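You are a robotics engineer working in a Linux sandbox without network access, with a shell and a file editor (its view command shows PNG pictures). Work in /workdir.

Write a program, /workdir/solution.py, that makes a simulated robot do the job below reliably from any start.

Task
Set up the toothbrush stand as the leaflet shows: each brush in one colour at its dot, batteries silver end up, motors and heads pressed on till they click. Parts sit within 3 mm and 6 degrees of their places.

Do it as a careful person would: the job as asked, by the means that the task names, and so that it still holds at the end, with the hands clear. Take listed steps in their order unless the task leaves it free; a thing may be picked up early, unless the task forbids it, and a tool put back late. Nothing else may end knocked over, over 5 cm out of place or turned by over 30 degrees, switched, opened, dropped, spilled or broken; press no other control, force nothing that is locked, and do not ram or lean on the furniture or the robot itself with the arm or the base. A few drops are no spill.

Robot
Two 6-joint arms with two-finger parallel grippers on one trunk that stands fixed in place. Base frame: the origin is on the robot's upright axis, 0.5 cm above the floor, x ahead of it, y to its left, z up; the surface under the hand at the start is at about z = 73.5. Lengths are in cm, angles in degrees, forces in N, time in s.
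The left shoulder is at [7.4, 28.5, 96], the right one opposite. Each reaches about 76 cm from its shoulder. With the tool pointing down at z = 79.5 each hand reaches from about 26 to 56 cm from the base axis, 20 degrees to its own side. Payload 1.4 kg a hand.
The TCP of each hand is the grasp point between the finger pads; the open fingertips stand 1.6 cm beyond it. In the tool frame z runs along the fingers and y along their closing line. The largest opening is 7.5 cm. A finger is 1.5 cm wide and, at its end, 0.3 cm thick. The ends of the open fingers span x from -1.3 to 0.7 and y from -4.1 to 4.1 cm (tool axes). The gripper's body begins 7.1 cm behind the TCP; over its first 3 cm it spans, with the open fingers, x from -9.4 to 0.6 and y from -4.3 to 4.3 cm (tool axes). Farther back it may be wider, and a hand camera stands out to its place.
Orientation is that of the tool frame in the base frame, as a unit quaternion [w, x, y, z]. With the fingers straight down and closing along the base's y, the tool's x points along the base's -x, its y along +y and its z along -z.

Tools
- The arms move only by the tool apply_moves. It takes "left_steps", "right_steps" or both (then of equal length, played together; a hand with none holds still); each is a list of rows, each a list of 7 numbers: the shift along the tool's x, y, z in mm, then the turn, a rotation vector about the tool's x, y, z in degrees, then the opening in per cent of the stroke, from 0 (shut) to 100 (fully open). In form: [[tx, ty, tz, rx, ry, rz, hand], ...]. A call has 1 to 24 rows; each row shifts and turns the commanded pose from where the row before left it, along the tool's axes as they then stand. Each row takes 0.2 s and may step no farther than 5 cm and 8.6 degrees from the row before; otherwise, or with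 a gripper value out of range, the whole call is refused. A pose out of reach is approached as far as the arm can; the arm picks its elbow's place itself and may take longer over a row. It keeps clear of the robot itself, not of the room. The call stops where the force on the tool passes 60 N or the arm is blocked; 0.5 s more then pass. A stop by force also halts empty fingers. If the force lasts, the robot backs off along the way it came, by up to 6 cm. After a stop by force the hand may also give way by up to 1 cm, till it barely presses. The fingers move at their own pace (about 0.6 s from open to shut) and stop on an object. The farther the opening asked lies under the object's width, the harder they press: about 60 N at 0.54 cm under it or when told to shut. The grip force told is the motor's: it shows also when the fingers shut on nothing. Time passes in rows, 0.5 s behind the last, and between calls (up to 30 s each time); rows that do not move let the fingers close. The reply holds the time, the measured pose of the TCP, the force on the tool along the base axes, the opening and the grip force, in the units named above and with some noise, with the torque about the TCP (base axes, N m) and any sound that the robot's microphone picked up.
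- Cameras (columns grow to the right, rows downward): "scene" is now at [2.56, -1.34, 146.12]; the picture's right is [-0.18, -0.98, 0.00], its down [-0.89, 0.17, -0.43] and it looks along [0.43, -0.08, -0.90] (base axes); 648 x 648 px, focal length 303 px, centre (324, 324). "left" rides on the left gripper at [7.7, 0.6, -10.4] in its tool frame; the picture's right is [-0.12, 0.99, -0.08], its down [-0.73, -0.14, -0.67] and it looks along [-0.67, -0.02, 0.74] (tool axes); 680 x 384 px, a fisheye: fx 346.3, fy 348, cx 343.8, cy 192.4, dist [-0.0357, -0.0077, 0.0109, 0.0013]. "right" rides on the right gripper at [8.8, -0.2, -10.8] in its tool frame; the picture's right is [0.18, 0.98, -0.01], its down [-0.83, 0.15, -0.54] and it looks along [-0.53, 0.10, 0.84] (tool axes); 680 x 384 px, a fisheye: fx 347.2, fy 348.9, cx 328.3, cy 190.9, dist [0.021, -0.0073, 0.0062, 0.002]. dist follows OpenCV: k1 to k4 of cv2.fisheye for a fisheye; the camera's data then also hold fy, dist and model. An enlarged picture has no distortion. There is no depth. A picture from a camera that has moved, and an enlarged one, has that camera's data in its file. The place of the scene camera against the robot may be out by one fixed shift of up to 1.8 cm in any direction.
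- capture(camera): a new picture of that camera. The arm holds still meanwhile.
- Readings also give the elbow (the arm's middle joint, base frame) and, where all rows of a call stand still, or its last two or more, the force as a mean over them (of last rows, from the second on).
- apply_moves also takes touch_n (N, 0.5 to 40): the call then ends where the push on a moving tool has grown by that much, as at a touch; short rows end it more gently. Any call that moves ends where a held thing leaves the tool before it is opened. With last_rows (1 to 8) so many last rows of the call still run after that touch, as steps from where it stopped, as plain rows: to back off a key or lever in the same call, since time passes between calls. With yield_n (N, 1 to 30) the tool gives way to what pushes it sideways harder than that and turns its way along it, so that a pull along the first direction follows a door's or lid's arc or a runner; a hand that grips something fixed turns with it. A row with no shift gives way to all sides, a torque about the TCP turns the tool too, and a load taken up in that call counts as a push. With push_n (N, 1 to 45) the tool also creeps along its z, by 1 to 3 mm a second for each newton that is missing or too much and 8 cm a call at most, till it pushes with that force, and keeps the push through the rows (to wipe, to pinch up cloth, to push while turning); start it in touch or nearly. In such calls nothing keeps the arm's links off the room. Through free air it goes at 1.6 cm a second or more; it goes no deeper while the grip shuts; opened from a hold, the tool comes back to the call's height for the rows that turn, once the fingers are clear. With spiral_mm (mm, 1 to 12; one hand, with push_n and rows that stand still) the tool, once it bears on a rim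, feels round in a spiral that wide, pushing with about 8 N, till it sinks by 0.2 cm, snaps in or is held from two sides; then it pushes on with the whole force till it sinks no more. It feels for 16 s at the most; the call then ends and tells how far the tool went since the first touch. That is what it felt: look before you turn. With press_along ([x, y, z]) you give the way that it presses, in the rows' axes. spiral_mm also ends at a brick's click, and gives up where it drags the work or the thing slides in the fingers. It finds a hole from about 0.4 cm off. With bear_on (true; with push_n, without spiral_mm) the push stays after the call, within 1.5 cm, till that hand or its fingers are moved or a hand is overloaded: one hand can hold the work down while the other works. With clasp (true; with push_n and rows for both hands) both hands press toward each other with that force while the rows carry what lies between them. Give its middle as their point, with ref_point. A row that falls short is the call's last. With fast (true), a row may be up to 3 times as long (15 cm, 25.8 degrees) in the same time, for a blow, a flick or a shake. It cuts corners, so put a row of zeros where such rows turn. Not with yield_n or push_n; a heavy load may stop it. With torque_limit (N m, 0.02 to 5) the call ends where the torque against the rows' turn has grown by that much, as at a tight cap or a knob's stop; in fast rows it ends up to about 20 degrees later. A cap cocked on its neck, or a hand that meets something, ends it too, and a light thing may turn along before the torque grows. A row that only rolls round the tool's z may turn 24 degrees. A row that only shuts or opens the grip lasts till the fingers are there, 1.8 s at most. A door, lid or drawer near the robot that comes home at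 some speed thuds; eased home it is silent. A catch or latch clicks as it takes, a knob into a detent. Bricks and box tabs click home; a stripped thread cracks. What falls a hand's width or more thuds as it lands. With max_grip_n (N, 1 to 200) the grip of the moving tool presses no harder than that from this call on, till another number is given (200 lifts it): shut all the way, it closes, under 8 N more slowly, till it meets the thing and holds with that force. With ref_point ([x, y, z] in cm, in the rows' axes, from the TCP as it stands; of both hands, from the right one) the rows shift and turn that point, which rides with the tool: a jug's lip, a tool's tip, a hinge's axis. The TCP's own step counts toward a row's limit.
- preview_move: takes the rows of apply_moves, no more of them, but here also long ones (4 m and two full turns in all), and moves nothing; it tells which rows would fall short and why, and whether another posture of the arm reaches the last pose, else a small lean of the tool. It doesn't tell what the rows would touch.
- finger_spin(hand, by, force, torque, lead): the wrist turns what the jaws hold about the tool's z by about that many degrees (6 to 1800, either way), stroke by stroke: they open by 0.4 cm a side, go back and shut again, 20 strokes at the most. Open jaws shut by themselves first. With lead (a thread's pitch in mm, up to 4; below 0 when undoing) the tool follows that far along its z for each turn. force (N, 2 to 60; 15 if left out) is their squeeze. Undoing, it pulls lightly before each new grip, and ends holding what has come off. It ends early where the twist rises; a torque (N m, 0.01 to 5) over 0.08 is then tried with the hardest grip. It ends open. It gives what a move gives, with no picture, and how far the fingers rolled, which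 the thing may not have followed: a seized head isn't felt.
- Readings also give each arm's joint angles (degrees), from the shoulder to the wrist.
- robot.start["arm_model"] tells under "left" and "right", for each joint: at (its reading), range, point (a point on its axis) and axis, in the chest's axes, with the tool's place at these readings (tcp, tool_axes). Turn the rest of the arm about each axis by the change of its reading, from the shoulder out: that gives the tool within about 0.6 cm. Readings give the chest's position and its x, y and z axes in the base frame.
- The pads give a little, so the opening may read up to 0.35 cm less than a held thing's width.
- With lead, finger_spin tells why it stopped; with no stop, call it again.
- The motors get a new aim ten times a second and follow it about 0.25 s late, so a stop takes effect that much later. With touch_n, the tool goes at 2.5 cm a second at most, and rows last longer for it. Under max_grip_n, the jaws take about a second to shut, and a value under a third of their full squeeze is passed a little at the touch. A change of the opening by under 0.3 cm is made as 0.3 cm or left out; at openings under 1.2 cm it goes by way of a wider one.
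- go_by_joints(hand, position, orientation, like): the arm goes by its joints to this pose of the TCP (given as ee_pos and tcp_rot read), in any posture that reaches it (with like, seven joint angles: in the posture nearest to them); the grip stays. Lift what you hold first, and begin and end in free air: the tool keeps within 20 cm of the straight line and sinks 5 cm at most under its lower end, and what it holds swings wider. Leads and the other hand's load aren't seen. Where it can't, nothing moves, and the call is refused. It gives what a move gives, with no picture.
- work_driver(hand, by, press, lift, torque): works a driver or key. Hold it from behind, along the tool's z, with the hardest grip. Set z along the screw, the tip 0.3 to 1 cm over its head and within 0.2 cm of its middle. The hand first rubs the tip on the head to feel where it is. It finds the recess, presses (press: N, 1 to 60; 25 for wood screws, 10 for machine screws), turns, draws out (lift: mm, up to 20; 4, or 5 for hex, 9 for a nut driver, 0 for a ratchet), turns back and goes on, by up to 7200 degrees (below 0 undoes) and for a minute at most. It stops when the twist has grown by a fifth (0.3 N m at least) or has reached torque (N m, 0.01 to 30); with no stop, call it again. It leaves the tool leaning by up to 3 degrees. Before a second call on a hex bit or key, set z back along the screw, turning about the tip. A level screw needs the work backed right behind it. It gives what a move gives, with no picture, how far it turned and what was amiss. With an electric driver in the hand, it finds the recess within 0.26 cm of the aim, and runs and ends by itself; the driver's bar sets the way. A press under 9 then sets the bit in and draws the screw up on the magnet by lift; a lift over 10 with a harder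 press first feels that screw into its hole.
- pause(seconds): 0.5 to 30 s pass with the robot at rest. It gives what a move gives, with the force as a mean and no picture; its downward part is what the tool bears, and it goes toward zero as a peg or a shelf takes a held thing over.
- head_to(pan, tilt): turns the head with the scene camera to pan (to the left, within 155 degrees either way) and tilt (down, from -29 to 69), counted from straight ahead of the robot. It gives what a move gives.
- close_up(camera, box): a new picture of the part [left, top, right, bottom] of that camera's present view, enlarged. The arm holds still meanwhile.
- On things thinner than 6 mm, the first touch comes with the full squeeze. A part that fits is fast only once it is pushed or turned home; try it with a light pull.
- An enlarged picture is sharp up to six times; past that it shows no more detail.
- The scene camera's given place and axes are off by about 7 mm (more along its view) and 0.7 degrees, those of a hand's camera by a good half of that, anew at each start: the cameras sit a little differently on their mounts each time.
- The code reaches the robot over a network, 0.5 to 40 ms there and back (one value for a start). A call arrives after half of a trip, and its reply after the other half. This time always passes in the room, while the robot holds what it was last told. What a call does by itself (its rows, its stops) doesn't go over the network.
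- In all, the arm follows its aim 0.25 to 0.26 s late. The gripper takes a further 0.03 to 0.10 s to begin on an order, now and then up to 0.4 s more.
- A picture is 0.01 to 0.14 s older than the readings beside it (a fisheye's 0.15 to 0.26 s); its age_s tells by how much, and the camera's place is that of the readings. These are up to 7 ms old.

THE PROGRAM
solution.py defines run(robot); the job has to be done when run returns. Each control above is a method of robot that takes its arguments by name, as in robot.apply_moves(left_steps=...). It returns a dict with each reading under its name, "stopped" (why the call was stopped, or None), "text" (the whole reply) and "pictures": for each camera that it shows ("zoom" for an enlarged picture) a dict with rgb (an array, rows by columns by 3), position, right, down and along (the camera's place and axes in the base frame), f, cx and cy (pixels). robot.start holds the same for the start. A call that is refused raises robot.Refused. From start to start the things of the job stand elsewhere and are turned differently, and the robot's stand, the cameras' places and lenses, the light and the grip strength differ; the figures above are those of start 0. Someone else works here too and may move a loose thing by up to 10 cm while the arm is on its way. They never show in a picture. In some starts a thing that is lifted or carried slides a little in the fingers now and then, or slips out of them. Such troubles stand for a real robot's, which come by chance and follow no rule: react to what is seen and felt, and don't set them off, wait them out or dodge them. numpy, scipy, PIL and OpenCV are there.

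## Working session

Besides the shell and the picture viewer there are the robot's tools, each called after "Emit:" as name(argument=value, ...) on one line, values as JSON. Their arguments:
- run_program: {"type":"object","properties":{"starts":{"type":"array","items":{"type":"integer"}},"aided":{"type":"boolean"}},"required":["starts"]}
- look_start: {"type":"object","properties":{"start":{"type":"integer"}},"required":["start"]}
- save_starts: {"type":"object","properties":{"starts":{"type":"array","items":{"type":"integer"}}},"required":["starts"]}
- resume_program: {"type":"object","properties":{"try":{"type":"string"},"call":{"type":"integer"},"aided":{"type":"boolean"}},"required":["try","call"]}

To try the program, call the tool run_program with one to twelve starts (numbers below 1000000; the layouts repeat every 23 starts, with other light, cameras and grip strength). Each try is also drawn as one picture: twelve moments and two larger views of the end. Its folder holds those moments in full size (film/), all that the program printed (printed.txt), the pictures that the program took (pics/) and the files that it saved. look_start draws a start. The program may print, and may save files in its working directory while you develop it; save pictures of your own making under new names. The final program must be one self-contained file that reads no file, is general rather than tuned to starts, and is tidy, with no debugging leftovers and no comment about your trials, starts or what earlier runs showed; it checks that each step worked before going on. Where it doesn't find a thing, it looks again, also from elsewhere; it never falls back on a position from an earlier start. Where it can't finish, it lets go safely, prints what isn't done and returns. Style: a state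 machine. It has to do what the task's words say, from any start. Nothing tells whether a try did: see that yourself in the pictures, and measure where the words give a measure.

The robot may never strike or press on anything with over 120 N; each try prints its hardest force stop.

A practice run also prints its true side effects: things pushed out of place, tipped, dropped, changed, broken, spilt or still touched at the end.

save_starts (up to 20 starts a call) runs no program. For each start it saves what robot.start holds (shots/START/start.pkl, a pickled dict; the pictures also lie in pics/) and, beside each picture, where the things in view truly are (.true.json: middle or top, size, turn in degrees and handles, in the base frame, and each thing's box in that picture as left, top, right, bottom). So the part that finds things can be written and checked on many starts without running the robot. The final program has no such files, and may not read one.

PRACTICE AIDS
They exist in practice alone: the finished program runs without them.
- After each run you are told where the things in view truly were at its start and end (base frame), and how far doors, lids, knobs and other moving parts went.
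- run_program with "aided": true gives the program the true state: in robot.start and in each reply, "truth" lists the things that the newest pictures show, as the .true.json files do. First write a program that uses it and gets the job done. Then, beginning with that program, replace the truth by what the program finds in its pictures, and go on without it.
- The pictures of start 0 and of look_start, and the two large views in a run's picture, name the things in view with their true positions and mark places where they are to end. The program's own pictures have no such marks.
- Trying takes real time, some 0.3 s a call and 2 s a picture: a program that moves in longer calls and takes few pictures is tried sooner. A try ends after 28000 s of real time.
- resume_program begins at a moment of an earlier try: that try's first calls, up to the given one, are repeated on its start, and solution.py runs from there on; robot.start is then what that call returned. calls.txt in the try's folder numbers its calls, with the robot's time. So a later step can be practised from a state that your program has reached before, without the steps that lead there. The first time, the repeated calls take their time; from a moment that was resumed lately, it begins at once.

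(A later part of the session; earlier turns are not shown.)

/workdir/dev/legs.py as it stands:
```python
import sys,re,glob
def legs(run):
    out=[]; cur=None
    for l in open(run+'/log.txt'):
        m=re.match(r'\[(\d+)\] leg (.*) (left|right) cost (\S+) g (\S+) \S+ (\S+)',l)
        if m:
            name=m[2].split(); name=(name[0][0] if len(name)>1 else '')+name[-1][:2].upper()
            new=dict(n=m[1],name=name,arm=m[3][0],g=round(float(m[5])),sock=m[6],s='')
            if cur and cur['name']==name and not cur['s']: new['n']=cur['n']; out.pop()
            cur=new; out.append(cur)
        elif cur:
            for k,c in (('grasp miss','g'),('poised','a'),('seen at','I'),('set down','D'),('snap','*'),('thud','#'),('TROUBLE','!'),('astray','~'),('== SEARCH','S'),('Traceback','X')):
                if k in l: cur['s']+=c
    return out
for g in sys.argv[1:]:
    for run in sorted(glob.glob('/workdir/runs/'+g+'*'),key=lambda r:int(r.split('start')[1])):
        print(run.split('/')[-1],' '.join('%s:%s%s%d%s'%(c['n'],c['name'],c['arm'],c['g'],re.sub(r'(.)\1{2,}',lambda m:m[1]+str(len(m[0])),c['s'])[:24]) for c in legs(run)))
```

Emit:
run_program(starts=[0,1,2,3,4,5,6,7,8,9,10,11], aided=true)

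```text
start 0: the program ran to its end; ended at 1099 s after 743 calls; force stops 0; side effects: none; picture: runs/020_start0/film.png
truly, at the start (base frame, cm): toothbrush stand middle [34.9, -6.0, 75.6], turned -118.0 degrees; blue brush handle middle [47.5, 28.9, 77.1], turned 120.0 degrees; battery middle [38.3, -50.2, 76.0], turned -131.0 degrees; red brush handle middle [42.7, -8.7, 77.1], turned 112.0 degrees; battery middle [18.4, -17.0, 76.0], turned 155.0 degrees; green brush handle middle [52.9, 5.7, 77.1], turned -2.0 degrees; battery middle [47.4, -22.7, 76.0], turned 65.0 degrees; yellow rinsing beaker middle [22.0, -39.4, 77.8], turned -69.0 degrees; teal toothpaste tube middle [43.9, -16.6, 79.3], turned 63.0 degrees; blue brush motor middle [38.6, 14.8, 74.9], turned -135.0 degrees; blue brush head middle [46.2, -37.3, 77.5], turned -124.0 degrees; red brush motor middle [49.2, 15.0, 74.9], turned 119.0 degrees; red brush head middle [44.5, -41.7, 77.5], turned -100.0 degrees; green brush motor middle [54.8, 34.0, 74.9], turned -144.0 degrees; green brush head middle [40.9, -43.4, 77.5], turned -117.0 degrees; spares holder middle [42.3, -39.0, 74.6], turned -120.0 degrees
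truly, at the end (base frame, cm): toothbrush stand middle [34.9, -6.0, 75.6], turned -118.0 degrees; blue brush handle middle [37.2, -2.2, 78.7], turned 71.0 degrees; battery middle [31.7, -12.1, 81.0], turned -115.0 degrees; red brush handle middle [34.4, -7.2, 78.7], turned 84.0 degrees; battery middle [34.4, -7.2, 81.0], turned -50.0 degrees; green brush handle middle [31.7, -12.1, 78.7], turned -27.0 degrees; yellow rinsing beaker middle [40.3, 3.7, 79.4], turned 98.0 degrees; teal toothpaste tube middle [29.2, -16.8, 80.9], turned 61.0 degrees; blue brush motor middle [37.2, -2.2, 84.9], turned 30.0 degrees; blue brush head middle [37.0, -2.1, 90.0], turned -119.0 degrees; red brush motor middle [34.4, -7.2, 84.9], turned 35.0 degrees; red brush head middle [34.3, -7.1, 90.0], turned -118.0 degrees; green brush motor middle [31.7, -12.1, 84.9], turned 27.0 degrees; green brush head middle [31.6, -12.1, 90.0], turned -118.0 degrees; spares holder middle [42.5, -39.4, 74.6], turned -121.0 degrees
grasp: the arm fell short
The stand is set up.

start 1: the program ran to its end; ended at 1156 s after 856 calls; force stops 0; side effects: none; picture: runs/020_start1/film.png
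truly, at the start (base frame, cm): toothbrush stand middle [46.9, 2.2, 76.5], turned -73.0 degrees; blue brush handle middle [38.0, -11.6, 77.9], turned 42.0 degrees; battery middle [32.4, -11.7, 76.9], turned 61.0 degrees; red brush handle middle [25.8, 7.7, 77.9], turned -110.0 degrees; battery middle [54.0, 12.6, 76.9], turned -155.0 degrees; green brush handle middle [69.1, 28.3, 77.9], turned 141.0 degrees; battery middle [55.2, 3.3, 76.9], turned -37.0 degrees; yellow rinsing beaker middle [39.2, -35.6, 78.6], turned 124.0 degrees; teal toothpaste tube middle [65.1, -31.7, 80.0], turned 167.0 degrees; blue brush motor middle [47.7, 24.0, 75.8], turned 129.0 degrees; blue brush head middle [53.6, -16.9, 78.3], turned -59.0 degrees; red brush motor middle [38.1, 27.8, 75.8], turned 83.0 degrees; red brush head middle [56.3, -22.9, 78.3], turned -81.0 degrees; green brush motor middle [43.2, 34.4, 75.8], turned 44.0 degrees; green brush head middle [57.7, -18.1, 78.3], turned -85.0 degrees; spares holder middle [54.0, -20.5, 75.5], turned -74.0 degrees
truly, at the end (base frame, cm): toothbrush stand middle [46.9, 2.2, 76.5], turned -73.0 degrees; blue brush handle middle [45.9, 6.4, 79.4], turned 53.0 degrees; battery middle [49.0, -4.1, 81.6], turned 40.0 degrees; red brush handle middle [47.5, 1.2, 79.4], turned -61.0 degrees; battery middle [45.9, 6.3, 81.6], turned 169.0 degrees; green brush handle middle [49.0, -4.0, 79.4], turned 144.0 degrees; battery middle [47.5, 1.2, 81.6], turned -47.0 degrees; yellow rinsing beaker middle [44.1, 12.5, 80.1], turned 139.0 degrees; teal toothpaste tube middle [50.5, -8.9, 81.5], turned -73.0 degrees; blue brush motor middle [45.9, 6.4, 85.3], turned -106.0 degrees; blue brush head middle [45.7, 6.3, 90.3], turned -74.0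 degrees; red brush motor middle [47.5, 1.2, 85.3], turned -105.0 degrees; red brush head middle [47.4, 1.1, 90.3], turned -74.0 degrees; green brush motor middle [49.0, -4.0, 85.3], turned 177.0 degrees; green brush head middle [48.9, -4.1, 90.3], turned -75.0 degrees; spares holder middle [54.0, -20.5, 75.5], turned -74.0 degrees
check: the green motor isn't home yet
grasp: the fingers didn't get the green motor
The stand is set up.

start 2: the program ran to its end; ended at 943 s after 761 calls; force stops 0; side effects: brushes red motor is still touched; picture: runs/020_start2/film.png
truly, at the start (base frame, cm): toothbrush stand middle [38.7, 4.9, 75.1], turned 108.0 degrees; blue brush handle middle [37.9, 32.6, 76.5], turned -8.0 degrees; battery middle [59.7, -2.1, 75.5], turned 151.0 degrees; red brush handle middle [29.8, 33.3, 76.5], turned 78.0 degrees; battery middle [55.2, -0.6, 75.5], turned -161.0 degrees; green brush handle middle [56.2, 17.0, 76.5], turned -124.0 degrees; battery middle [65.6, -38.4, 75.5], turned 23.0 degrees; yellow rinsing beaker middle [68.3, -27.3, 77.2], turned 132.0 degrees; teal toothpaste tube middle [32.3, -36.1, 78.6], turned -167.0 degrees; blue brush motor middle [51.9, 37.7, 74.3], turned 97.0 degrees; blue brush head middle [53.3, -30.3, 76.9], turned -54.0 degrees; red brush motor middle [47.1, 24.4, 74.3], turned -3.0 degrees; red brush head middle [52.4, -33.2, 76.9], turned -83.0 degrees; green brush motor middle [43.9, 34.6, 74.3], turned 85.0 degrees; green brush head middle [52.8, -26.3, 76.9], turned -98.0 degrees; spares holder middle [51.8, -29.9, 74.1], turned -83.0 degrees
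truly, at the end (base frame, cm): toothbrush stand middle [38.7, 4.9, 75.1], turned 108.0 degrees; blue brush handle middle [39.8, 0.8, 78.0], turned -59.0 degrees; battery middle [39.8, 0.7, 80.2], turned 166.0 degrees; red brush handle middle [38.1, 6.0, 78.0], turned 84.0 degrees; battery middle [38.1, 6.0, 80.2], turned -142.0 degrees; green brush handle middle [36.3, 11.1, 78.0], turned -125.0 degrees; battery middle [36.3, 11.1, 80.2], turned 82.0 degrees; yellow rinsing beaker middle [68.3, -27.3, 77.2], turned 132.0 degrees; teal toothpaste tube middle [32.3, -36.1, 78.6], turned -167.0 degrees; blue brush motor middle [39.8, 0.8, 83.9], turned 140.0 degrees; blue brush head middle [53.3, -30.3, 76.9], turned -54.0 degrees; red brush motor middle [26.6, 30.7, 96.8], turned 100.0 degrees; red brush head middle [52.4, -33.2, 76.9], turned -83.0 degrees; green brush motor middle [43.9, 34.6, 74.3], turned 85.0 degrees; green brush head middle [52.8, -26.3, 76.9], turned -98.0 degrees; spares holder middle [51.8, -29.9, 74.1], turned -83.0 degrees
insert: the red motor doesn't go in
Not done: blue head, red motor, red head, green motor, green head, tube, beaker

start 3: the program ran to its end; ended at 246 s after 133 calls; force stops 0; side effects: none; picture: runs/020_start3/film.png
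truly, at the start (base frame, cm): toothbrush stand middle [43.1, 7.9, 76.3], turned 98.0 degrees; blue brush handle middle [62.2, 18.9, 77.7], turned -138.0 degrees; battery middle [51.3, -18.3, 76.7], turned 121.0 degrees; red brush handle middle [46.6, -23.4, 77.7], turned -33.0 degrees; battery middle [68.5, 13.5, 76.7], turned 155.0 degrees; green brush handle middle [48.3, 55.0, 77.7], turned -25.0 degrees; battery middle [52.3, -21.6, 76.7], turned 125.0 degrees; yellow rinsing beaker middle [57.7, 5.6, 78.4], turned 37.0 degrees; teal toothpaste tube middle [41.1, 35.8, 79.9], turned -140.0 degrees; blue brush motor middle [57.2, 23.8, 75.5], turned 92.0 degrees; blue brush head middle [66.6, -16.3, 78.1], turned -49.0 degrees; red brush motor middle [53.0, 40.8, 75.5], turned 47.0 degrees; red brush head middle [62.4, -6.8, 78.1], turned -87.0 degrees; green brush motor middle [47.4, 49.3, 75.5], turned -2.0 degrees; green brush head middle [65.7, -11.3, 78.1], turned -73.0 degrees
truly, at the end (base frame, cm): toothbrush stand middle [43.1, 7.9, 76.3], turned 98.0 degrees; blue brush handle middle [43.5, 3.4, 79.3], turned 169.0 degrees; battery middle [51.3, -18.3, 76.7], turned 121.0 degrees; red brush handle middle [46.6, -23.4, 77.7], turned -33.0 degrees; battery middle [68.5, 13.5, 76.7], turned 155.0 degrees; green brush handle middle [41.9, 14.6, 79.3], turned -27.0 degrees; battery middle [52.3, -21.6, 76.7], turned 125.0 degrees; yellow rinsing beaker middle [57.7, 5.6, 78.4], turned 37.0 degrees; teal toothpaste tube middle [41.1, 35.8, 79.9], turned -140.0 degrees; blue brush motor middle [57.2, 23.8, 75.5], turned 92.0 degrees; blue brush head middle [66.6, -16.3, 78.1], turned -49.0 degrees; red brush motor middle [53.0, 40.8, 75.5], turned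 47.0 degrees; red brush head middle [62.4, -6.8, 78.1], turned -87.0 degrees; green brush motor middle [47.4, 49.3, 75.5], turned -2.0 degrees; green brush head middle [65.7, -11.3, 78.1], turned -73.0 degrees
truly, parts that move: bathroom door lever turns from 0 (shut) to 40 (open) degrees: -0 at the start, -0 to -0 on the way, -0 at the end
Not done: blue motor, blue head, red handle, red motor, red head, green motor, green head, battery, battery, battery, tube, beaker

start 4: the program ran to its end; ended at 1319 s after 901 calls; force stops 0; side effects: none; picture: runs/020_start4/film.png
truly, at the start (base frame, cm): toothbrush stand middle [31.2, 13.1, 75.0], turned -99.0 degrees; blue brush handle middle [20.5, 41.9, 76.4], turned 134.0 degrees; battery middle [46.4, -5.6, 75.4], turned -179.0 degrees; red brush handle middle [42.2, 38.4, 76.4], turned -39.0 degrees; battery middle [51.9, -2.9, 75.4], turned 155.0 degrees; green brush handle middle [18.9, 35.8, 76.4], turned 157.0 degrees; battery middle [56.2, -13.3, 75.4], turned -108.0 degrees; yellow rinsing beaker middle [34.8, -9.0, 77.1], turned -114.0 degrees; teal toothpaste tube middle [31.7, -29.9, 78.5], turned -8.0 degrees; blue brush motor middle [52.0, 47.9, 74.3], turned 29.0 degrees; blue brush head middle [46.8, -10.0, 76.8], turned -52.0 degrees; red brush motor middle [38.4, 52.7, 74.3], turned 156.0 degrees; red brush head middle [49.9, -13.7, 76.8], turned -81.0 degrees; green brush motor middle [38.6, 32.1, 74.3], turned 13.0 degrees; green brush head middle [51.5, -17.9, 76.8], turned -44.0 degrees; spares holder middle [46.1, -16.4, 74.1], turned -71.0 degrees
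truly, at the end (base frame, cm): toothbrush stand middle [31.2, 13.2, 75.0], turned -99.0 degrees; blue brush handle middle [32.1, 17.3, 78.0], turned 74.0 degrees; battery middle [30.4, 6.6, 80.1], turned -164.0 degrees; red brush handle middle [31.3, 12.0, 78.0], turned -92.0 degrees; battery middle [32.0, 17.3, 80.1], turned 179.0 degrees; green brush handle middle [30.4, 6.6, 78.0], turned 32.0 degrees; battery middle [31.3, 12.0, 80.1], turned -107.0 degrees; yellow rinsing beaker middle [34.8, -9.0, 77.1], turned -114.0 degrees; teal toothpaste tube middle [29.7, 1.7, 80.0], turned 79.0 degrees; blue brush motor middle [32.1, 17.3, 83.8], turned 178.0 degrees; blue brush head middle [31.9, 17.3, 88.7], turned -98.0 degrees; red brush motor middle [31.3, 12.0, 83.8], turned -41.0 degrees; red brush head middle [31.2, 12.0, 88.7], turned -99.0 degrees; green brush motor middle [30.4, 6.6, 83.8], turned 95.0 degrees; green brush head middle [30.3, 6.7, 88.7], turned -99.0 degrees; spares holder middle [46.1, -16.4, 74.1], turned -71.0 degrees
grasp: the arm fell short
grasp: the arm fell short
grasp: the arm fell short
carry: stopped in row 1 (left hand): the held thing left the tool; the commanded pose is now the measured one
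carry: the arm fell short
check: the green motor isn't home yet
grasp: stopped in row 5 (right hand): the held thing left the tool; the commanded pose is now the measured one
grasp: the arm fell short
Not done: beaker

start 5: the program ran to its end; ended at 1159 s after 788 calls; force stops 0; side effects: none; picture: runs/020_start5/film.png
truly, at the start (base frame, cm): toothbrush stand middle [37.4, 15.4, 76.7], turned -79.0 degrees; blue brush handle middle [45.6, 31.4, 78.1], turned 75.0 degrees; battery middle [62.9, 4.5, 77.0], turned 29.0 degrees; red brush handle middle [42.8, 46.2, 78.1], turned 12.0 degrees; battery middle [55.0, -1.2, 77.0], turned -133.0 degrees; green brush handle middle [28.1, 43.5, 78.1], turned 129.0 degrees; battery middle [43.4, -5.6, 77.0], turned -119.0 degrees; yellow rinsing beaker middle [53.2, 11.5, 78.7], turned -47.0 degrees; teal toothpaste tube middle [76.7, -14.9, 80.1], turned -72.0 degrees; blue brush motor middle [39.5, 39.3, 76.0], turned -21.0 degrees; blue brush head middle [66.4, -11.1, 78.4], turned -61.0 degrees; red brush motor middle [58.9, 34.1, 76.0], turned 104.0 degrees; red brush head middle [62.0, -10.7, 78.4], turned -50.0 degrees; green brush motor middle [33.9, 50.4, 76.0], turned -36.0 degrees; green brush head middle [60.7, -3.8, 78.4], turned -63.0 degrees
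truly, at the end (base frame, cm): toothbrush stand middle [37.4, 15.4, 76.7], turned -79.0 degrees; blue brush handle middle [36.8, 19.6, 79.5], turned 54.0 degrees; battery middle [38.8, 9.1, 81.7], turned -7.0 degrees; red brush handle middle [37.8, 14.4, 79.5], turned 12.0 degrees; green brush handle middle [38.8, 9.1, 79.5], turned 128.0 degrees; battery middle [36.9, 19.6, 81.7], turned -111.0 degrees; yellow rinsing beaker middle [35.7, 25.7, 80.2], turned 66.0 degrees; teal toothpaste tube middle [39.7, 4.2, 81.6], turned -76.0 degrees; blue brush motor middle [36.8, 19.6, 85.3], turned -159.0 degrees; blue brush head middle [36.7, 19.6, 90.2], turned -79.0 degrees; red brush motor middle [37.8, 14.4, 85.3], turned 43.0 degrees; red brush head middle [37.7, 14.3, 90.1], turned -79.0 degrees; green brush motor middle [38.8, 9.1, 85.3], turned -143.0 degrees; green brush head middle [38.7, 9.1, 90.1], turned -80.0 degrees
truly, parts that move: bathroom door lever turns from 0 (shut) to 40 (open) degrees: -0 at the start, -0 to -0 on the way, -0 at the end
check: the blue motor isn't home yet
check: the green motor isn't home yet
The stand is set up.

start 6: the program ran to its end; ended at 1300 s after 893 calls; force stops 0; side effects: none; picture: runs/020_start6/film.png
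truly, at the start (base frame, cm): toothbrush stand middle [44.9, 0.6, 75.6], turned -89.0 degrees; blue brush handle middle [46.1, 38.4, 77.2], turned -179.0 degrees; battery middle [56.5, -9.5, 76.0], turned 152.0 degrees; red brush handle middle [31.0, 11.6, 77.2], turned 131.0 degrees; battery middle [33.7, -37.1, 76.0], turned 107.0 degrees; green brush handle middle [46.6, 18.9, 77.2], turned -134.0 degrees; battery middle [61.2, -15.6, 76.0], turned -111.0 degrees; yellow rinsing beaker middle [55.6, -0.2, 77.9], turned -4.0 degrees; teal toothpaste tube middle [45.0, -37.4, 79.4], turned -35.0 degrees; blue brush motor middle [60.2, 25.5, 74.8], turned -174.0 degrees; blue brush head middle [54.8, -29.5, 77.5], turned -99.0 degrees; red brush motor middle [45.0, 29.5, 74.8], turned -150.0 degrees; red brush head middle [54.5, -26.1, 77.5], turned -99.0 degrees; green brush motor middle [60.7, 37.0, 74.8], turned -102.0 degrees; green brush head middle [55.8, -32.2, 77.5], turned -95.0 degrees; spares holder middle [53.7, -29.8, 74.6], turned -84.0 degrees
truly, at the end (base frame, cm): toothbrush stand middle [44.9, 0.6, 75.6], turned -89.0 degrees; blue brush handle middle [45.1, 5.3, 78.8], turned 154.0 degrees; red brush handle middle [45.2, -0.7, 78.8], turned 121.0 degrees; battery middle [45.1, 5.3, 81.2], turned 176.0 degrees; green brush handle middle [45.2, -6.6, 78.8], turned -135.0 degrees; yellow rinsing beaker middle [45.1, 12.2, 79.5], turned -21.0 degrees; teal toothpaste tube middle [45.3, -12.1, 81.1], turned 90.0 degrees; blue brush motor middle [45.1, 5.3, 85.2], turned -140.0 degrees; blue brush head middle [45.0, 5.3, 90.5], turned -90.0 degrees; red brush motor middle [45.2, -0.7, 85.2], turned 42.0 degrees; red brush head middle [45.0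, -0.7, 90.5], turned -90.0 degrees; green brush motor middle [45.2, -6.6, 85.2], turned 118.0 degrees; green brush head middle [45.1, -6.6, 90.5], turned -90.0 degrees; spares holder middle [53.7, -29.8, 74.6], turned -84.0 degrees
align: the arm fell short
check: the tube isn't home yet
The stand is set up.

start 7: the program ran to its end; ended at 1283 s after 913 calls; force stops 0; side effects: brushes paste is still touched; picture: runs/020_start7/film.png
truly, at the start (base frame, cm): toothbrush stand middle [30.5, 5.4, 76.6], turned -85.0 degrees; blue brush handle middle [48.3, 40.5, 78.0], turned -43.0 degrees; battery middle [50.0, -9.4, 77.0], turned -9.0 degrees; red brush handle middle [40.9, 49.6, 78.0], turned 33.0 degrees; battery middle [32.7, -17.1, 77.0], turned 163.0 degrees; green brush handle middle [44.1, 7.4, 78.0], turned -143.0 degrees; battery middle [38.3, -23.1, 77.0], turned 172.0 degrees; yellow rinsing beaker middle [33.2, -26.2, 78.7], turned -136.0 degrees; teal toothpaste tube middle [42.9, 2.4, 80.1], turned 154.0 degrees; blue brush motor middle [33.4, 47.3, 75.9], turned 115.0 degrees; blue brush head middle [50.5, -19.0, 78.4], turned -70.0 degrees; red brush motor middle [19.6, 32.4, 75.9], turned -145.0 degrees; red brush head middle [50.4, -22.9, 78.4], turned -101.0 degrees; green brush motor middle [37.8, 28.4, 75.9], turned -128.0 degrees; green brush head middle [48.4, -16.9, 78.4], turned -75.0 degrees; toothbrush leaflet middle [61.3, 16.0, 88.3], turned -84.0 degrees
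truly, at the end (base frame, cm): toothbrush stand middle [30.6, 5.7, 76.6], turned -85.0 degrees; blue brush handle middle [30.4, 10.0, 79.5], turned -60.0 degrees; red brush handle middle [30.9, 4.6, 79.5], turned 7.0 degrees; battery middle [30.8, 4.6, 81.7], turned 177.0 degrees; green brush handle middle [31.3, -0.8, 79.5], turned 111.0 degrees; battery middle [30.4, 9.9, 81.7], turned 165.0 degrees; yellow rinsing beaker middle [33.2, -26.2, 78.7], turned -136.0 degrees; teal toothpaste tube middle [42.7, 2.2, 82.7], turned 154.0 degrees; blue brush motor middle [30.4, 10.0, 85.4], turned -158.0 degrees; blue brush head middle [30.3, 10.0, 90.4], turned -86.0 degrees; red brush motor middle [30.9, 4.6, 85.4], turned 135.0 degrees; red brush head middle [30.8, 4.5, 90.4], turned -86.0 degrees; green brush motor middle [31.3, -0.8, 85.4], turned 111.0 degrees; green brush head middle [31.2, -0.8, 90.4], turned -85.0 degrees; toothbrush leaflet middle [61.3, 16.1, 88.3], turned -85.0 degrees; spares holder middle [48.8, -20.9, 75.6], turned -75.0 degrees
grasp: stopped in row 5 (left hand): the arm was blocked; the commanded pose is now the measured one
approach: stopped in row 5 (left hand): the arm was blocked; the commanded pose is now the measured one
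grasp: stopped in row 6 (left hand): the arm was blocked; the commanded pose is now the measured one
approach: stopped in row 6 (left hand): the arm was blocked (forearm on something outside); the commanded pose is now the measured one
grasp: stopped in row 7 (left hand): the arm was blocked; the commanded pose is now the measured one
grasp: the fingers don't get around the blue motor
grasp: the fingers don't get around the blue motor
carry: there is no free way for the arm
Not done: tube, beaker

start 8: the program ran to its end; ended at 1117 s after 786 calls; force stops 0; side effects: none; picture: runs/020_start8/film.png
truly, at the start (base frame, cm): toothbrush stand middle [38.4, -2.0, 76.1], turned -90.0 degrees; blue brush handle middle [54.8, 11.2, 77.5], turned 77.0 degrees; battery middle [62.9, -10.0, 76.5], turned -19.0 degrees; red brush handle middle [40.0, 35.6, 77.5], turned 34.0 degrees; battery middle [50.3, -6.7, 76.5], turned 165.0 degrees; green brush handle middle [34.1, 24.8, 77.5], turned -114.0 degrees; battery middle [35.5, -22.6, 76.5], turned -86.0 degrees; yellow rinsing beaker middle [73.6, -31.6, 78.1], turned -157.0 degrees; teal toothpaste tube middle [57.4, -2.2, 79.6], turned 80.0 degrees; blue brush motor middle [50.0, 42.1, 75.3], turned -128.0 degrees; blue brush head middle [57.1, -26.7, 77.8], turned -98.0 degrees; red brush motor middle [47.8, 29.9, 75.3], turned 143.0 degrees; red brush head middle [60.1, -32.2, 77.8], turned -71.0 degrees; green brush motor middle [45.5, 18.2, 75.3], turned -119.0 degrees; green brush head middle [57.8, -23.7, 77.8], turned -95.0 degrees; bathroom door lever middle [27.8, -81.0, 102.1], turned to -0.0 degrees (shut 0.0, open 40.0)
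truly, at the end (base frame, cm): toothbrush stand middle [38.4, -2.0, 76.1], turned -90.0 degrees; blue brush handle middle [38.6, 2.3, 79.0], turned 91.0 degrees; red brush handle middle [38.6, -3.1, 79.0], turned 45.0 degrees; green brush handle middle [38.5, -8.5, 79.0], turned -117.0 degrees; battery middle [38.6, 2.2, 81.2], turned -74.0 degrees; yellow rinsing beaker middle [38.7, 8.7, 79.7], turned -167.0 degrees; teal toothpaste tube middle [38.5, -13.5, 81.1], turned 91.0 degrees; blue brush motor middle [38.6, 2.3, 84.9], turned 61.0 degrees; blue brush head middle [38.5, 2.3, 89.8], turned -91.0 degrees; red brush motor middle [38.6, -3.1, 84.9], turned 24.0 degrees; red brush head middle [38.4, -3.1, 89.8], turned -90.0 degrees; green brush motor middle [38.5, -8.5, 84.9], turned 155.0 degrees; green brush head middle [38.4, -8.5, 89.8], turned -90.0 degrees; spares holder middle [56.0, -27.3, 75.1], turned -85.0 degrees
truly, parts that move: bathroom door lever turns from 0 (shut) to 40 (open) degrees: -0 at the start, -0 to -0 on the way, -0 at the end
grasp: the fingers don't get around the blue handle
check: the green motor isn't home yet
The stand is set up.

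start 9: the program ran to its end; ended at 1187 s after 827 calls; force stops 0; side effects: none; picture: runs/020_start9/film.png
truly, at the start (base frame, cm): toothbrush stand middle [31.2, 4.9, 75.6], turned -102.0 degrees; blue brush handle middle [52.3, 25.6, 77.0], turned 165.0 degrees; battery middle [50.2, -56.0, 76.0], turned 96.0 degrees; red brush handle middle [46.4, 21.5, 77.0], turned 29.0 degrees; battery middle [46.7, -21.2, 76.0], turned 17.0 degrees; green brush handle middle [46.4, 33.7, 77.0], turned 163.0 degrees; battery middle [60.9, -33.9, 76.0], turned 58.0 degrees; yellow rinsing beaker middle [20.5, -27.2, 77.7], turned 106.0 degrees; teal toothpaste tube middle [27.8, -16.9, 79.1], turned 159.0 degrees; blue brush motor middle [42.5, -0.6, 74.9], turned 28.0 degrees; blue brush head middle [39.2, -38.7, 77.4], turned -115.0 degrees; red brush motor middle [42.0, 14.4, 74.9], turned 82.0 degrees; red brush head middle [38.1, -43.0, 77.4], turned -122.0 degrees; green brush motor middle [48.2, 8.5, 74.9], turned 179.0 degrees; green brush head middle [35.6, -45.8, 77.4], turned -115.0 degrees; spares holder middle [35.0, -41.1, 74.7], turned -132.0 degrees
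truly, at the end (base frame, cm): toothbrush stand middle [31.1, 4.9, 75.6], turned -102.0 degrees; blue brush handle middle [32.2, 9.0, 78.5], turned 132.0 degrees; battery middle [31.0, 3.7, 80.7], turned 169.0 degrees; red brush handle middle [31.1, 3.8, 78.5], turned 28.0 degrees; battery middle [30.0, -1.5, 80.7], turned 37.0 degrees; green brush handle middle [30.0, -1.5, 78.5], turned 149.0 degrees; yellow rinsing beaker middle [33.5, 15.2, 79.2], turned 155.0 degrees; teal toothpaste tube middle [29.0, -6.5, 80.6], turned 79.0 degrees; blue brush motor middle [32.2, 9.0, 84.3], turned 107.0 degrees; blue brush head middle [32.1, 9.0, 89.2], turned -102.0 degrees; red brush motor middle [31.1, 3.8, 84.3], turned 142.0 degrees; red brush head middle [31.0, 3.8, 89.2], turned -102.0 degrees; green brush motor middle [30.0, -1.5, 84.3], turned -39.0 degrees; green brush head middle [29.9, -1.5, 89.2], turned -102.0 degrees; spares holder middle [35.0, -41.1, 74.7], turned -132.0 degrees
check: the blue motor isn't home yet
check: the green motor isn't home yet
The stand is set up.

start 10: the program ran to its end; ended at 1251 s after 994 calls; force stops 0; side effects: brushes green head is still touched; brushes green motor does not stay where it was left; brushes cell0 does not stay where it was left; brushes green handle does not stay where it was left; picture: runs/020_start10/film.png
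truly, at the start (base frame, cm): toothbrush stand middle [39.2, 10.1, 75.1], turned -85.0 degrees; blue brush handle middle [26.8, 37.9, 76.5], turned 23.0 degrees; battery middle [45.5, -30.7, 75.5], turned 51.0 degrees; red brush handle middle [54.4, 42.9, 76.5], turned -155.0 degrees; battery middle [42.9, -35.4, 75.5], turned 43.0 degrees; green brush handle middle [52.3, 3.8, 76.5], turned -76.0 degrees; battery middle [62.8, -25.2, 75.5], turned -41.0 degrees; yellow rinsing beaker middle [25.4, -3.3, 77.2], turned 4.0 degrees; teal toothpaste tube middle [33.9, -18.7, 78.6], turned -173.0 degrees; blue brush motor middle [37.5, 30.5, 74.4], turned -88.0 degrees; blue brush head middle [53.3, -16.3, 76.9], turned -109.0 degrees; red brush motor middle [51.3, 14.8, 74.4], turned 73.0 degrees; red brush head middle [51.9, -20.3, 76.9], turned -109.0 degrees; green brush motor middle [45.8, 44.2, 76.5], turned -102.0 degrees; green brush head middle [54.7, -12.2, 76.9], turned -109.0 degrees; toothbrush leaflet middle [71.0, 10.1, 87.5], turned -88.0 degrees
truly, at the end (base frame, cm): toothbrush stand middle [39.2, 10.1, 75.1], turned -85.0 degrees; blue brush handle middle [39.0, 14.4, 78.0], turned -84.0 degrees; battery middle [21.8, -31.5, 86.6], turned 77.0 degrees; red brush handle middle [39.5, 9.1, 78.0], turned -172.0 degrees; battery middle [39.0, 14.4, 80.2], turned 117.0 degrees; green brush handle middle [20.9, -31.4, 84.7], turned -90.0 degrees; yellow rinsing beaker middle [25.4, -3.3, 77.2], turned 4.0 degrees; teal toothpaste tube middle [33.9, -18.7, 78.6], turned -173.0 degrees; blue brush motor middle [39.0, 14.4, 83.9], turned 115.0 degrees; blue brush head middle [38.9, 14.4, 88.8], turned -84.0 degrees; red brush motor middle [39.5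, 9.1, 83.9], turned 144.0 degrees; red brush head middle [39.4, 9.1, 88.8], turned -86.0 degrees; green brush motor middle [23.3, -31.6, 90.0], turned -132.0 degrees; green brush head middle [25.2, -31.7, 94.6], turned -95.0 degrees; spares holder middle [52.2, -23.4, 74.2], turned -101.0 degrees
check: the blue motor isn't home yet
press: the arm fell short
press: the arm fell short
insert: the green head doesn't go in
carry: the green head isn't in the fingers as it should be
recover: the arm fell short
recover: the arm fell short
recover: the arm fell short
Not done: green head, tube, beaker

start 11: the program did not end by itself; ended at 1237 s after 842 calls; force stops 0; side effects: brushes beaker is still touched; picture: runs/020_start11/film.png
truly, at the start (base frame, cm): toothbrush stand middle [41.1, -8.2, 76.7], turned -20.0 degrees; blue brush handle middle [54.6, 25.6, 78.1], turned 24.0 degrees; battery middle [35.4, -36.0, 77.1], turned 90.0 degrees; red brush handle middle [41.0, 23.4, 78.1], turned 21.0 degrees; battery middle [31.5, -52.8, 77.1], turned 115.0 degrees; green brush handle middle [48.1, 14.6, 78.1], turned 60.0 degrees; battery middle [26.0, -60.7, 77.1], turned 21.0 degrees; yellow rinsing beaker middle [30.9, -39.6, 78.8], turned -105.0 degrees; teal toothpaste tube middle [41.8, -29.3, 80.2], turned -10.0 degrees; blue brush motor middle [65.8, 5.2, 76.0], turned -55.0 degrees; blue brush head middle [41.8, -53.6, 78.5], turned -109.0 degrees; red brush motor middle [66.2, 12.5, 76.0], turned -47.0 degrees; red brush head middle [47.4, -51.5, 78.5], turned -104.0 degrees; green brush motor middle [46.1, 8.9, 76.0], turned 117.0 degrees; green brush head middle [45.3, -46.4, 78.5], turned -130.0 degrees; spares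 holder middle [43.6, -49.8, 75.8], turned -117.0 degrees
truly, at the end (base frame, cm): toothbrush stand middle [41.1, -8.3, 76.7], turned -20.0 degrees; blue brush handle middle [37.2, -6.7, 79.6], turned -27.0 degrees; battery middle [37.2, -6.7, 81.8], turned 137.0 degrees; red brush handle middle [42.2, -8.5, 79.6], turned 22.0 degrees; green brush handle middle [47.2, -10.3, 79.6], turned 64.0 degrees; battery middle [42.1, -8.5, 81.8], turned 136.0 degrees; yellow rinsing beaker middle [31.3, -4.2, 82.1], turned 47.0 degrees; teal toothpaste tube middle [51.9, -12.1, 81.7], turned -20.0 degrees; blue brush motor middle [37.2, -6.7, 85.4], turned 115.0 degrees; blue brush head middle [37.1, -6.8, 90.3], turned -19.0 degrees; red brush motor middle [42.2, -8.5, 85.4], turned -160.0 degrees; red brush head middle [42.1, -8.6, 90.3], turned -19.0 degrees; green brush motor middle [47.2, -10.3, 85.4], turned 22.0 degrees; green brush head middle [47.1, -10.4, 90.3], turned -20.0 degrees; toothbrush leaflet middle [69.5, -28.3, 88.1], turned -95.0 degrees
```

```bash
cd /workdir && python3 dev/legs.py 020; tail -5 runs/020_start11/log.txt; cat runs/020_start11/printed.txt; tail -3 runs/020_start11/calls.txt
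```

```text
020_start0 61:bHAl10gaaI 95:rHAr10gaI 125:gHAl20ga4I 173:BAr0ga3I 213:BAr-35~! 221:BAr-35ga4I 267:BAr5gaI 298:bMOr-45gD 321:bMOr5ga5I* 375:rMOl-40gD 397:rMOl15gaaI* 438:gMOl-40ggD 467:gMOl20gaaI* 511:bHEr10ggaaI* 560:rHEr10gaaI* 606:gHEr10ga3I* 657:TUr35ga3I 697:BEr-15gaaI
020_start1 60:bHAl20ga4I 112:rHAl20gaaI 150:gHAl45g3a3I 206:BAl40gaaI 240:BAl35ga4I 291:BAr20ga4I 335:bMOl-45gD 358:bMOl10ga3I* 408:rMOl-45gD 430:rMOl20ga4I* 491:gMOl80gaaI! 529:gMOr20g3! 552:gMOr25g* 578:bHEr30ga4I* 637:rHEr25ga3I* 690:gHEr25gaaI* 738:TUr40ga3I 784:BEr55gga5I
020_start2 62:bHAl10ga3I 98:rHAl10gaI 130:gHAl15gaaI 167:BAr35g3aaI 211:BAr35gaaI 252:BAr35g3aaI 297:bMOl55gD 321:bMOr10gaaIaaI* 377:rMOl75ga3IaIa5Ia5Ia5Ia5Ia5Ia5I
020_start3 59:bHAl50gaI 92:gHAl5gaI
020_start4 61:bHAl-30gaaIaaI 110:rHAl10gaaI 151:gHAl-40~! 159:gHAl-40~! 165:gHAl-35~! 171:gHAl-40ga4IaaIa3IaaIaI 278:BAr10gaaI 314:BAr20ggaaI 355:BAr30gga3I 406:bMOl95ggD 432:bMOl55g~!S 456:bMOl-40gD 481:bMOl5gaaI* 525:rMOl-40gD 553:rMOl5gaaI* 596:gMOl60g~! 610:gMOl60aaI! 641:gMOl10g* 663:bHEl30ggaaI* 710:rHEr15gaaI* 756:gHEr20gaaI* 805:TUr10gD 826:TUr35gg~!S 851:TUr35gaaI 886:BEl10~!
020_start5 63:bHAl10gaaI 99:rHAl10gaaI 131:gHAl10ggaI 170:BAl30ga3I 222:BAl40ga3I 265:BAl35gaaI 300:bMOl65gaaI! 337:bMOl10g* 358:rMOl-40gD 379:rMOl10gaaI* 421:gMOl55ggaaI! 484:gMOl10g* 505:bHEr45gD 529:bHEl15gaI* 567:rHEr35ga3I* 623:gHEr35ga4I* 682:TUr70g4a3I 745:BEl15gaI
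020_start6 64:bHAl10ga4I 114:rHAl10gaaI 156:gHAl20gaaI 199:BAr25g3aaI 241:BAr30gga3I 285:BAr25ga3I 329:bMOl-45gD 354:bMOl10ga4I* 405:rMOl-40ggD 438:rMOl20ga4I* 506:gMOl55gD 532:gMOr10gaaI* 578:bHEr30ga3~! 632:bHEr30D 644:bHEl25gaaI* 691:rHEr25gaaI* 742:gHEr20gaaI* 790:TUr35ggaI! 835:TUr-15g 852:BEl35ggaI
020_start7 62:bHAl10ggaI 99:rHAl5gaaI 132:gHAl5ga4I 179:BAr10ga4I 224:BAr10gaaI 261:BAr10ga4I 307:bMOl55~! 316:bMOl55~! 320:rMOl-120g3D 365:rMOl55gD 390:rMOl10ga3I* 446:gMOl55gD 470:gMOl10gaaI* 522:bMOl55~! 531:bMOl55~! 535:bMOl55~! 541:bMOl-45g4! 592:bMOl-45g4! 642:bMOl-45g4D 698:bMOl10ggaaI* 750:bHEr20gaI* 799:rHEr15gaaI* 844:gHEr10ga3I* 901:TUr45g!
020_start8 62:bHAl15g4! 85:bHAl15ggaaI 127:rHAl10gaaI 168:gHAl15ga4I 215:BAr35gaI 246:BAr35gaaI 285:BAr30ga4I 334:bMOl-40gD 357:bMOl10gaaI* 399:rMOl-40gD 422:rMOl10gaaI* 468:gMOl75ga3I! 515:gMOr10gg* 537:bHEr20ggaaI* 588:rHEr20ggaaI* 643:gHEr20ggaI* 694:TUr45ggaaI 735:BEr60ga4I
020_start9 62:bHAl10ga3I 109:rHAl10gaaI 149:gHAl10gaaI 185:BAr10gaaI 226:BAr25gga5I 288:BAr50g3a3I 343:bMOl75gaaI! 390:bMOl10g* 409:rMOl55gD 429:rMOl10gaaI* 478:gMOr-65ggaI! 519:gMOr10g* 540:bHEr15ga3I* 597:rHEr10ga3I* 657:gHEr10gaaI* 707:TUr-20ga3I 763:BEr-25gD 784:BEl15ggaI
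020_start10 61:bHAl10ga4I 111:rHAl10ggaaI 153:gHAl15ga3I 193:BAr15gaI 224:BAr30g3aaI 270:BAr30ga5I 328:bMOl75ggaaI! 378:bMOl10g* 397:rMOl55gD 418:rMOl10ga3I* 459:gMOl10gaaI* 501:bHEr10gD 526:bHEl10ga5I* 584:rHEr25ga3I* 638:gHEr20gaaI~! 686:gHEr20a4I~! 733:gHEr21a5IaaIaaIa3IaaIa5*Ia4IaI 980:gHEr21!~!~!~!
020_start11 62:bHAl15gaaI 103:rHAl20ga3I 146:gHAl30ga3I 194:BAr5gaaI 232:BAr25gaaI 273:BAr20ga3I 315:bMOl130gD 340:bMOl55gD 369:bMOr10gaaI* 412:rMOl130gD 436:rMOr55gD 460:rMOr10gaaI* 502:gMOl-40gD 526:gMOr10ga4I* 582:bHEr10ggaaI* 634:rHEr10ga5I* 700:gHEr20gaaI* 756:TUr10ga3I 806:BEr5ga
[833] stand left 367 646 [-0.08 -0.11 -0.08 -0.17 -0.02 -0.03]
[833] held beaker [0.72 0.69] [-0.13  0.    0.21 -0.03  0.01  0.  ]
[833] poised [-0.01  0.16] 0.68 tilt [-1.02 -1.06]
[841] poise 7 [3, 4] [-0.07  0.11] 0.66 fold 89.80
[842] moved before picture 0.06
840 1236.4 s apply_moves
841 1237.3 s apply_moves
842 1237.4 s close_up
```

```bash
cd /workdir && cat dev/lib.py dev/lg.sh dev/tr.sh dev/t40.py dev/t42.py dev/raw.py; for s in 0 1 2 3 4 5 6 7 8 9 10 11; do grep '==' runs/020_start$s/log.txt | tail -1; done; du -sh runs; df -h . | tail -1
```

```text
import pickle,json,glob,sys,time,os
for _f in sorted(glob.glob('/workdir/src/*.py')): exec(compile(open(_f).read(),_f,'exec'))
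sys.path.insert(0,'/workdir/dev')
from mont import mont
DBG['file']=sys.stdout
def quiet(): DBG['file']=open('/dev/null','w')
def draw(view,bodies,others=(),z=1,col=(0,255,255),sp=5):
    im=cv2.resize(view.rgb[:,:,::-1],None,fx=z,fy=z,interpolation=cv2.INTER_CUBIC).copy()
    for b in bodies:
        o=Outline(view,b,[x for x in (*bodies,*others) if x is not b],sp)
        for u in view.project(o.P): cv2.circle(im,tuple(int(x) for x in np.round(((u+.5)*z-.5)*16)),12,col,-1,cv2.LINE_AA,4)
    return im
def records(run):
    out=[]
    with open(run+'/rec.pkl','rb') as f:
        while True:
            try: out.append(pickle.load(f))
            except EOFError: break
    fs=sorted((f for f in glob.glob(run+'/pics/*.png') if not os.path.basename(f).startswith('000_')),key=lambda f:int(os.path.basename(f).split('_')[0]))
    es=[e for e in out[1:] if e['r'] and e['r']['pictures']]
    for e,f in zip(es,fs[len(fs)-len(es):]): e['file']=f
    return out
class End(BaseException): pass
class Replay:
    class Refused(Exception): pass
    def __init__(s,run):
        s.replay=True; s.run=run; s.L=records(run); s.i=0; s.start=s.full(s.L[0])
    def full(s,e):
        r=dict(e['r']); r['pictures']={c:dict(p,rgb=cv2.imread(e.get('file') or '%s/pics/000_%s.png'%(s.run,c))[:,:,::-1].copy()) for c,p in r['pictures'].items()}; return r
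    def __getattr__(s,name):
        def call(**k):
            s.i+=1
            if s.i>=len(s.L) or s.L[s.i]['name']!=name: raise End(s.i,name)
            if s.L[s.i]['r'] is None: raise s.Refused()
            return s.full(s.L[s.i])
        return call
def truth(start):
    T={}
    for c in('scene','left','right'):
        for t in json.load(open(f'/workdir/shots/{start%23}/pics/000_{c}.true.json'))['things']:
            if 'centre' in t: T[t['name']+(str(round(t['centre'][1])) if t['name']=='battery' else '')]=t
    return T
def shape_ba(items,build,par,names,iters=3,reach=2,prior=None):
    """items: (view, body, others, info); frees each body's pose and the named parameters"""
    for it in range(iters):
        base=build(par); pert=[build({**par,n:par[n]+1e-5}) for n in names]
        H=np.eye(len(names))*4.0; g=np.zeros(len(names)); keep=[]; res=[]
        for v,b,oth,info in items:
            b.shapes=base
            o=Outline(v,b,oth,4.0,1.3)
            if len(o.P)<10: continue
            step=4.0*v.pixel_size(b.point(b.shapes[0].middle))
            off,pw=o.match(1,reach); pk=range(len(off)),(pw**2/(1+(off/(.4*reach))**2)**1.5).argmax(1); off,pw=off[pk],pw[pk]; G=o.gradient(); P0=b.edges(v.eye,step)[0]
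            cols=[]
            for s in pert:
                P1=Body(s,b.pose,b.scale).edges(v.eye,step)[0]
                cols.append(((P1-P0)[o.index]*G).sum(1)/1e-5 if P1.shape==P0.shape and np.abs(P1-P0).max()<1e-3 else None)
            if any(c is None for c in cols): continue
            A=np.array(cols).T; J=np.c_[G,np.cross(o.P-b.pose[:3,3],G)]
            w=pw/(1+(off/(0.4*reach))**2)**1.5
            Hi=np.linalg.inv((J.T*w)@J+info); C=(A.T*w)@J
            H+=(A.T*w)@A-C@Hi@C.T; g+=(A.T*w)@off-C@Hi@((J.T*w)@off)
            keep.append((b,Hi,J,w,off,A)); res.append(off[pw>.3])
        d=np.linalg.solve(H,g)
        for n,x in zip(names,d): par[n]+=x
        for b,Hi,J,w,off,A in keep: b.pose=nudged(b.pose,Hi@((J.T*w)@(off-A@d)))
    sd=np.sqrt(np.diag(np.linalg.inv(H)))
    print(len(keep),'med res %.2f'%np.median(np.abs(np.concatenate(res))),' '.join('%s=%.3f(%.3f)'%(n,par[n],s) for n,s in zip(names,sd)))
    base=build(par)
    for v,b,_,_ in items: b.shapes=base
View.open=None
def true_parts(start):
    out=[]
    for n,t in truth(start).items():
        for k in (HANDLE,BATTERY,MOTOR,HEAD,TUBE,BEAKER):
            if k.name in t['name']:
                c='black' if k is BATTERY else t['name'].split()[0]
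                out.append((k,c,np.array(t['centre']),t['yaw'],t['tilt']))
    return out
View.dark=None
_recs={}
def at(run,n):
    """the job at the picture call n, and the view of that call"""
    run=run if run.startswith('/') else glob.glob('/workdir/runs/'+run)[0]
    if run not in _recs: _recs[run]={e['n']:e for e in records(run)}
    job=restore(run+'/ck/v_%d.pkl'%n); e=_recs[run][n]
    arm=job.arms[e['k']['camera']=='right']
    pic=dict(list(e['r']['pictures'].values())[0],rgb=cv2.imread(e['file'])[:,:,::-1].copy())
    v=HandView(pic,arm); v.n=n
    if job.leg: v.focus=job.leg.part.middle
    return job,v
def show(*a): pass
def tile(ims,cols,w):
    ims=[cv2.resize(i,(w,w*i.shape[0]//i.shape[1]),interpolation=cv2.INTER_AREA) for i in ims]; h=max(i.shape[0] for i in ims)
    ims=[np.pad(i,((0,h-i.shape[0]),(0,0),(0,0))) for i in ims]; ims+=[ims[0]*0]*(-len(ims)%cols)
    cv2.imwrite('/workdir/dev/a.png',np.vstack([np.hstack(ims[i:i+cols]) for i in range(0,len(ims),cols)]))
U=np.repeat([1,DEG],3)
def moves(run,job,side):
    """(n, aim joints, read joints, reply) for each move of an arm"""
    arm=job.arms[side=='right']; aim=arm.aim; out=[]
    for e in records(run):
        if not e['r']: continue
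        if e['name']=='go_by_joints' and e['k']['hand']==side:
            w,x,y,z=e['k']['orientation']; aim=frame(Rotation.from_quat([x,y,z,w]).as_matrix(),e['k']['position'])
        elif e['name']=='apply_moves' and side+'_steps' in e['k']:
            for r in e['k'][side+'_steps']: aim=aim@frame(rot(np.radians(r[3:6])),np.array(r[:3])/10)
        else: continue
        out.append((e['n'],arm.kin.inverse(aim)[0],arm.kin.inverse(read_pose(e['r'],side))[0],e['r']))
    return out
def read_pose(reply, side):
    w, x, y, z = reply[side + "_tcp_rot"]
    return frame(Rotation.from_quat([x, y, z, w]).as_matrix(), reply[side + "_ee_pos"])
def history(run,pat=''):
    last={}
    for e in records(run if run.startswith('/') else glob.glob('/workdir/runs/'+run)[0]):
        for t in (e['r'] or {}).get('truth') or []:
            if 'centre' not in t or pat not in t['name']: continue
            v=np.r_[t['centre'],t['tilt']/20,t['yaw']/20 if t['name'].endswith(('stand','head','tube')) else 0]
            if not any(np.abs(v-o).max()<.15 for o in last.setdefault(t['name'],[])[-(6 if t['name']=='battery' else 1):]):
                last[t['name']].append(v); print(e['n'],t['name'],t['centre'],t['yaw'],t['tilt'],t['foot_top_z'])

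def true_at(run,n,name):
    run=run if run.startswith('/') else glob.glob('/workdir/runs/'+run)[0]
    if run not in _recs: _recs[run]={e['n']:e for e in records(run)}
    return [t for t in _recs[run][n]['r']['truth'] if re.search(name,t['name']) and 'centre' in t]
import re
#!/bin/bash
# lg.sh RUN FROM COUNT [exclude-regex]
sed -n "/$2/,\$p" /workdir/runs/$1/log.txt | grep -v "moved before\|${4:-^zzz}" | tr -s ' ' | sed 's/\[ /[/g; s/ \]/]/g; s/\b0\.\([0-9]\)/.\1/g; s/ real=.*//' | cut -c1-170 | head -$3
#!/bin/bash
# tr.sh RUN BEFORE MAX : the lines before each trouble
grep -v "moved before\|creep\|poise " /workdir/runs/$1/log.txt | grep -m ${3:-9} -B${2:-4} "TROUBLE\|Traceback" | tr -s ' ' | sed 's/\[ /[/g; s/ \]/]/g; s/\b0\.\([0-9]\)/.\1/g; s/ real=.*//' | cut -c1-150
exec(open('/workdir/dev/lib.py').read())
run,a,b,pat=sys.argv[1],int(sys.argv[2]),int(sys.argv[3]),sys.argv[4]
for e in records(glob.glob('/workdir/runs/'+run)[0]):
    if a<=e['n']<=b and e['r'] and e['r']['pictures']:
        print(e['n'],e['k'].get('camera','')[:1],' | '.join('%s %s y%s t%s %s'%(t['name'].replace(' brush',''),t['centre'],t['yaw'],t['tilt'],t['foot_top_z']) for t in e['r'].get('truth') or [] if re.search(pat,t['name']) and 'centre' in t))
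exec(open('/workdir/dev/lib.py').read())
run=glob.glob('/workdir/runs/'+sys.argv[1])[0]; a,b=int(sys.argv[3]),int(sys.argv[4])
job=Job(Replay(run)); p=None
for n,aim,q,r in moves(run,job,sys.argv[2]):
    if a<=n<=b: print(n,'q',np.round(q/DEG,1) if n==a else np.round((q-p)/DEG,2),'strain',np.round((aim-q)/DEG,1),r[sys.argv[2]+'_wrist_force'])
    p=q
exec(open('/workdir/dev/lib.py').read())
ims=[]
for a in sys.argv[3:]:
    run,ns=a.split(':')
    for n in ns.split(','): ims.append(at(run,int(n))[1].rgb[::-1,::-1,::-1])
tile(ims,int(sys.argv[1]),int(sys.argv[2]))
[739] == FINISH beaker t=1087 real=1369
[851] == FINISH beaker t=1142 real=1445
[757] == FINISH red motor t=933 real=1351
[129] == FINISH green handle t=237 real=303
[899] == FINISH beaker t=1313 real=1503
[783] == FINISH beaker t=1146 real=1354
[889] == FINISH beaker t=1290 real=1534
[913] == FINISH tube t=1283 real=1513
[781] == FINISH beaker t=1104 real=1345
[822] == FINISH beaker t=1174 real=1429
[990] == FINISH green head t=1241 real=1827
[826] == ALIGN beaker t=1219 real=1485
5.3G	runs
/dev/vda        252G  7.2G   74G   9% /
```

```bash
cd /workdir && free -m; dmesg 2>/dev/null | tail -5; ls -la --time-style=full-iso runs/020_start11 | head -20; ls -la --time-style=full-iso runs/020_start11/ck | grep '_84\|_83'; ls runs/020_start11/pics | tail -4; for s in 0 1 4 6 7 10 11; do ls runs/020_start$s/pics/*.png | wc -l; done; ls -la --time-style=full-iso runs/020_start{4,6,7}/log.txt
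```

```text
               total        used        free      shared  buff/cache   available
Mem:            3983         320        3710          13         153        3662
Swap:              0           0           0
total 20600
drwxr-xr-x  6 agent agent     4096 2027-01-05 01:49:39.823814216 +0000 .
drwxr-xr-x 50 agent agent     4096 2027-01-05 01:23:52.284246370 +0000 ..
-rw-r--r--  1 agent agent    19444 1970-01-01 00:00:00.000000000 +0000 calls.txt
drwxr-xr-x  2 agent agent    12288 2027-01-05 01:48:58.855812718 +0000 ck
drwxr-xr-x  2 agent agent     4096 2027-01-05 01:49:39.775814214 +0000 film
-rw-r--r--  1 agent agent  1097581 1970-01-01 00:00:00.000000000 +0000 film.png
-rw-r--r--  1 agent agent 16402264 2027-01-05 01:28:14.970548523 +0000 job.pkl
-rw-r--r--  1 agent agent    53743 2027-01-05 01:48:58.855812718 +0000 log.txt
drwxr-xr-x  2 agent agent     4096 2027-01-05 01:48:50.287812405 +0000 ov
drwxr-xr-x  2 agent agent    20480 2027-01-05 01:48:58.846609412 +0000 pics
-rw-r--r--  1 agent agent        0 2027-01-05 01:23:52.603210031 +0000 printed.txt
-rw-r--r--  1 agent agent  3325141 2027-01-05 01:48:58.855812718 +0000 rec.pkl
-rw-r--r--  1 agent agent   129432 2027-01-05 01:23:52.287931570 +0000 solution.py
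-rw-r--r-- 1 agent agent 135020 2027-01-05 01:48:45.063812214 +0000 v_832.pkl
-rw-r--r-- 1 agent agent 135020 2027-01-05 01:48:50.124825232 +0000 v_833.pkl
-rw-r--r-- 1 agent agent 141161 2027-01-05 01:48:58.860646991 +0000 v_842.pkl
887_zoom.json
887_zoom.png
897_zoom.json
897_zoom.png
263
282
292
281
256
320
270
-rw-r--r-- 1 agent agent 60537 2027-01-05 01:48:54.281248354 +0000 runs/020_start4/log.txt
-rw-r--r-- 1 agent agent 57743 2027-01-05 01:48:59.859812755 +0000 runs/020_start6/log.txt
-rw-r--r-- 1 agent agent 73747 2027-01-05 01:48:39.731812019 +0000 runs/020_start7/log.txt
```

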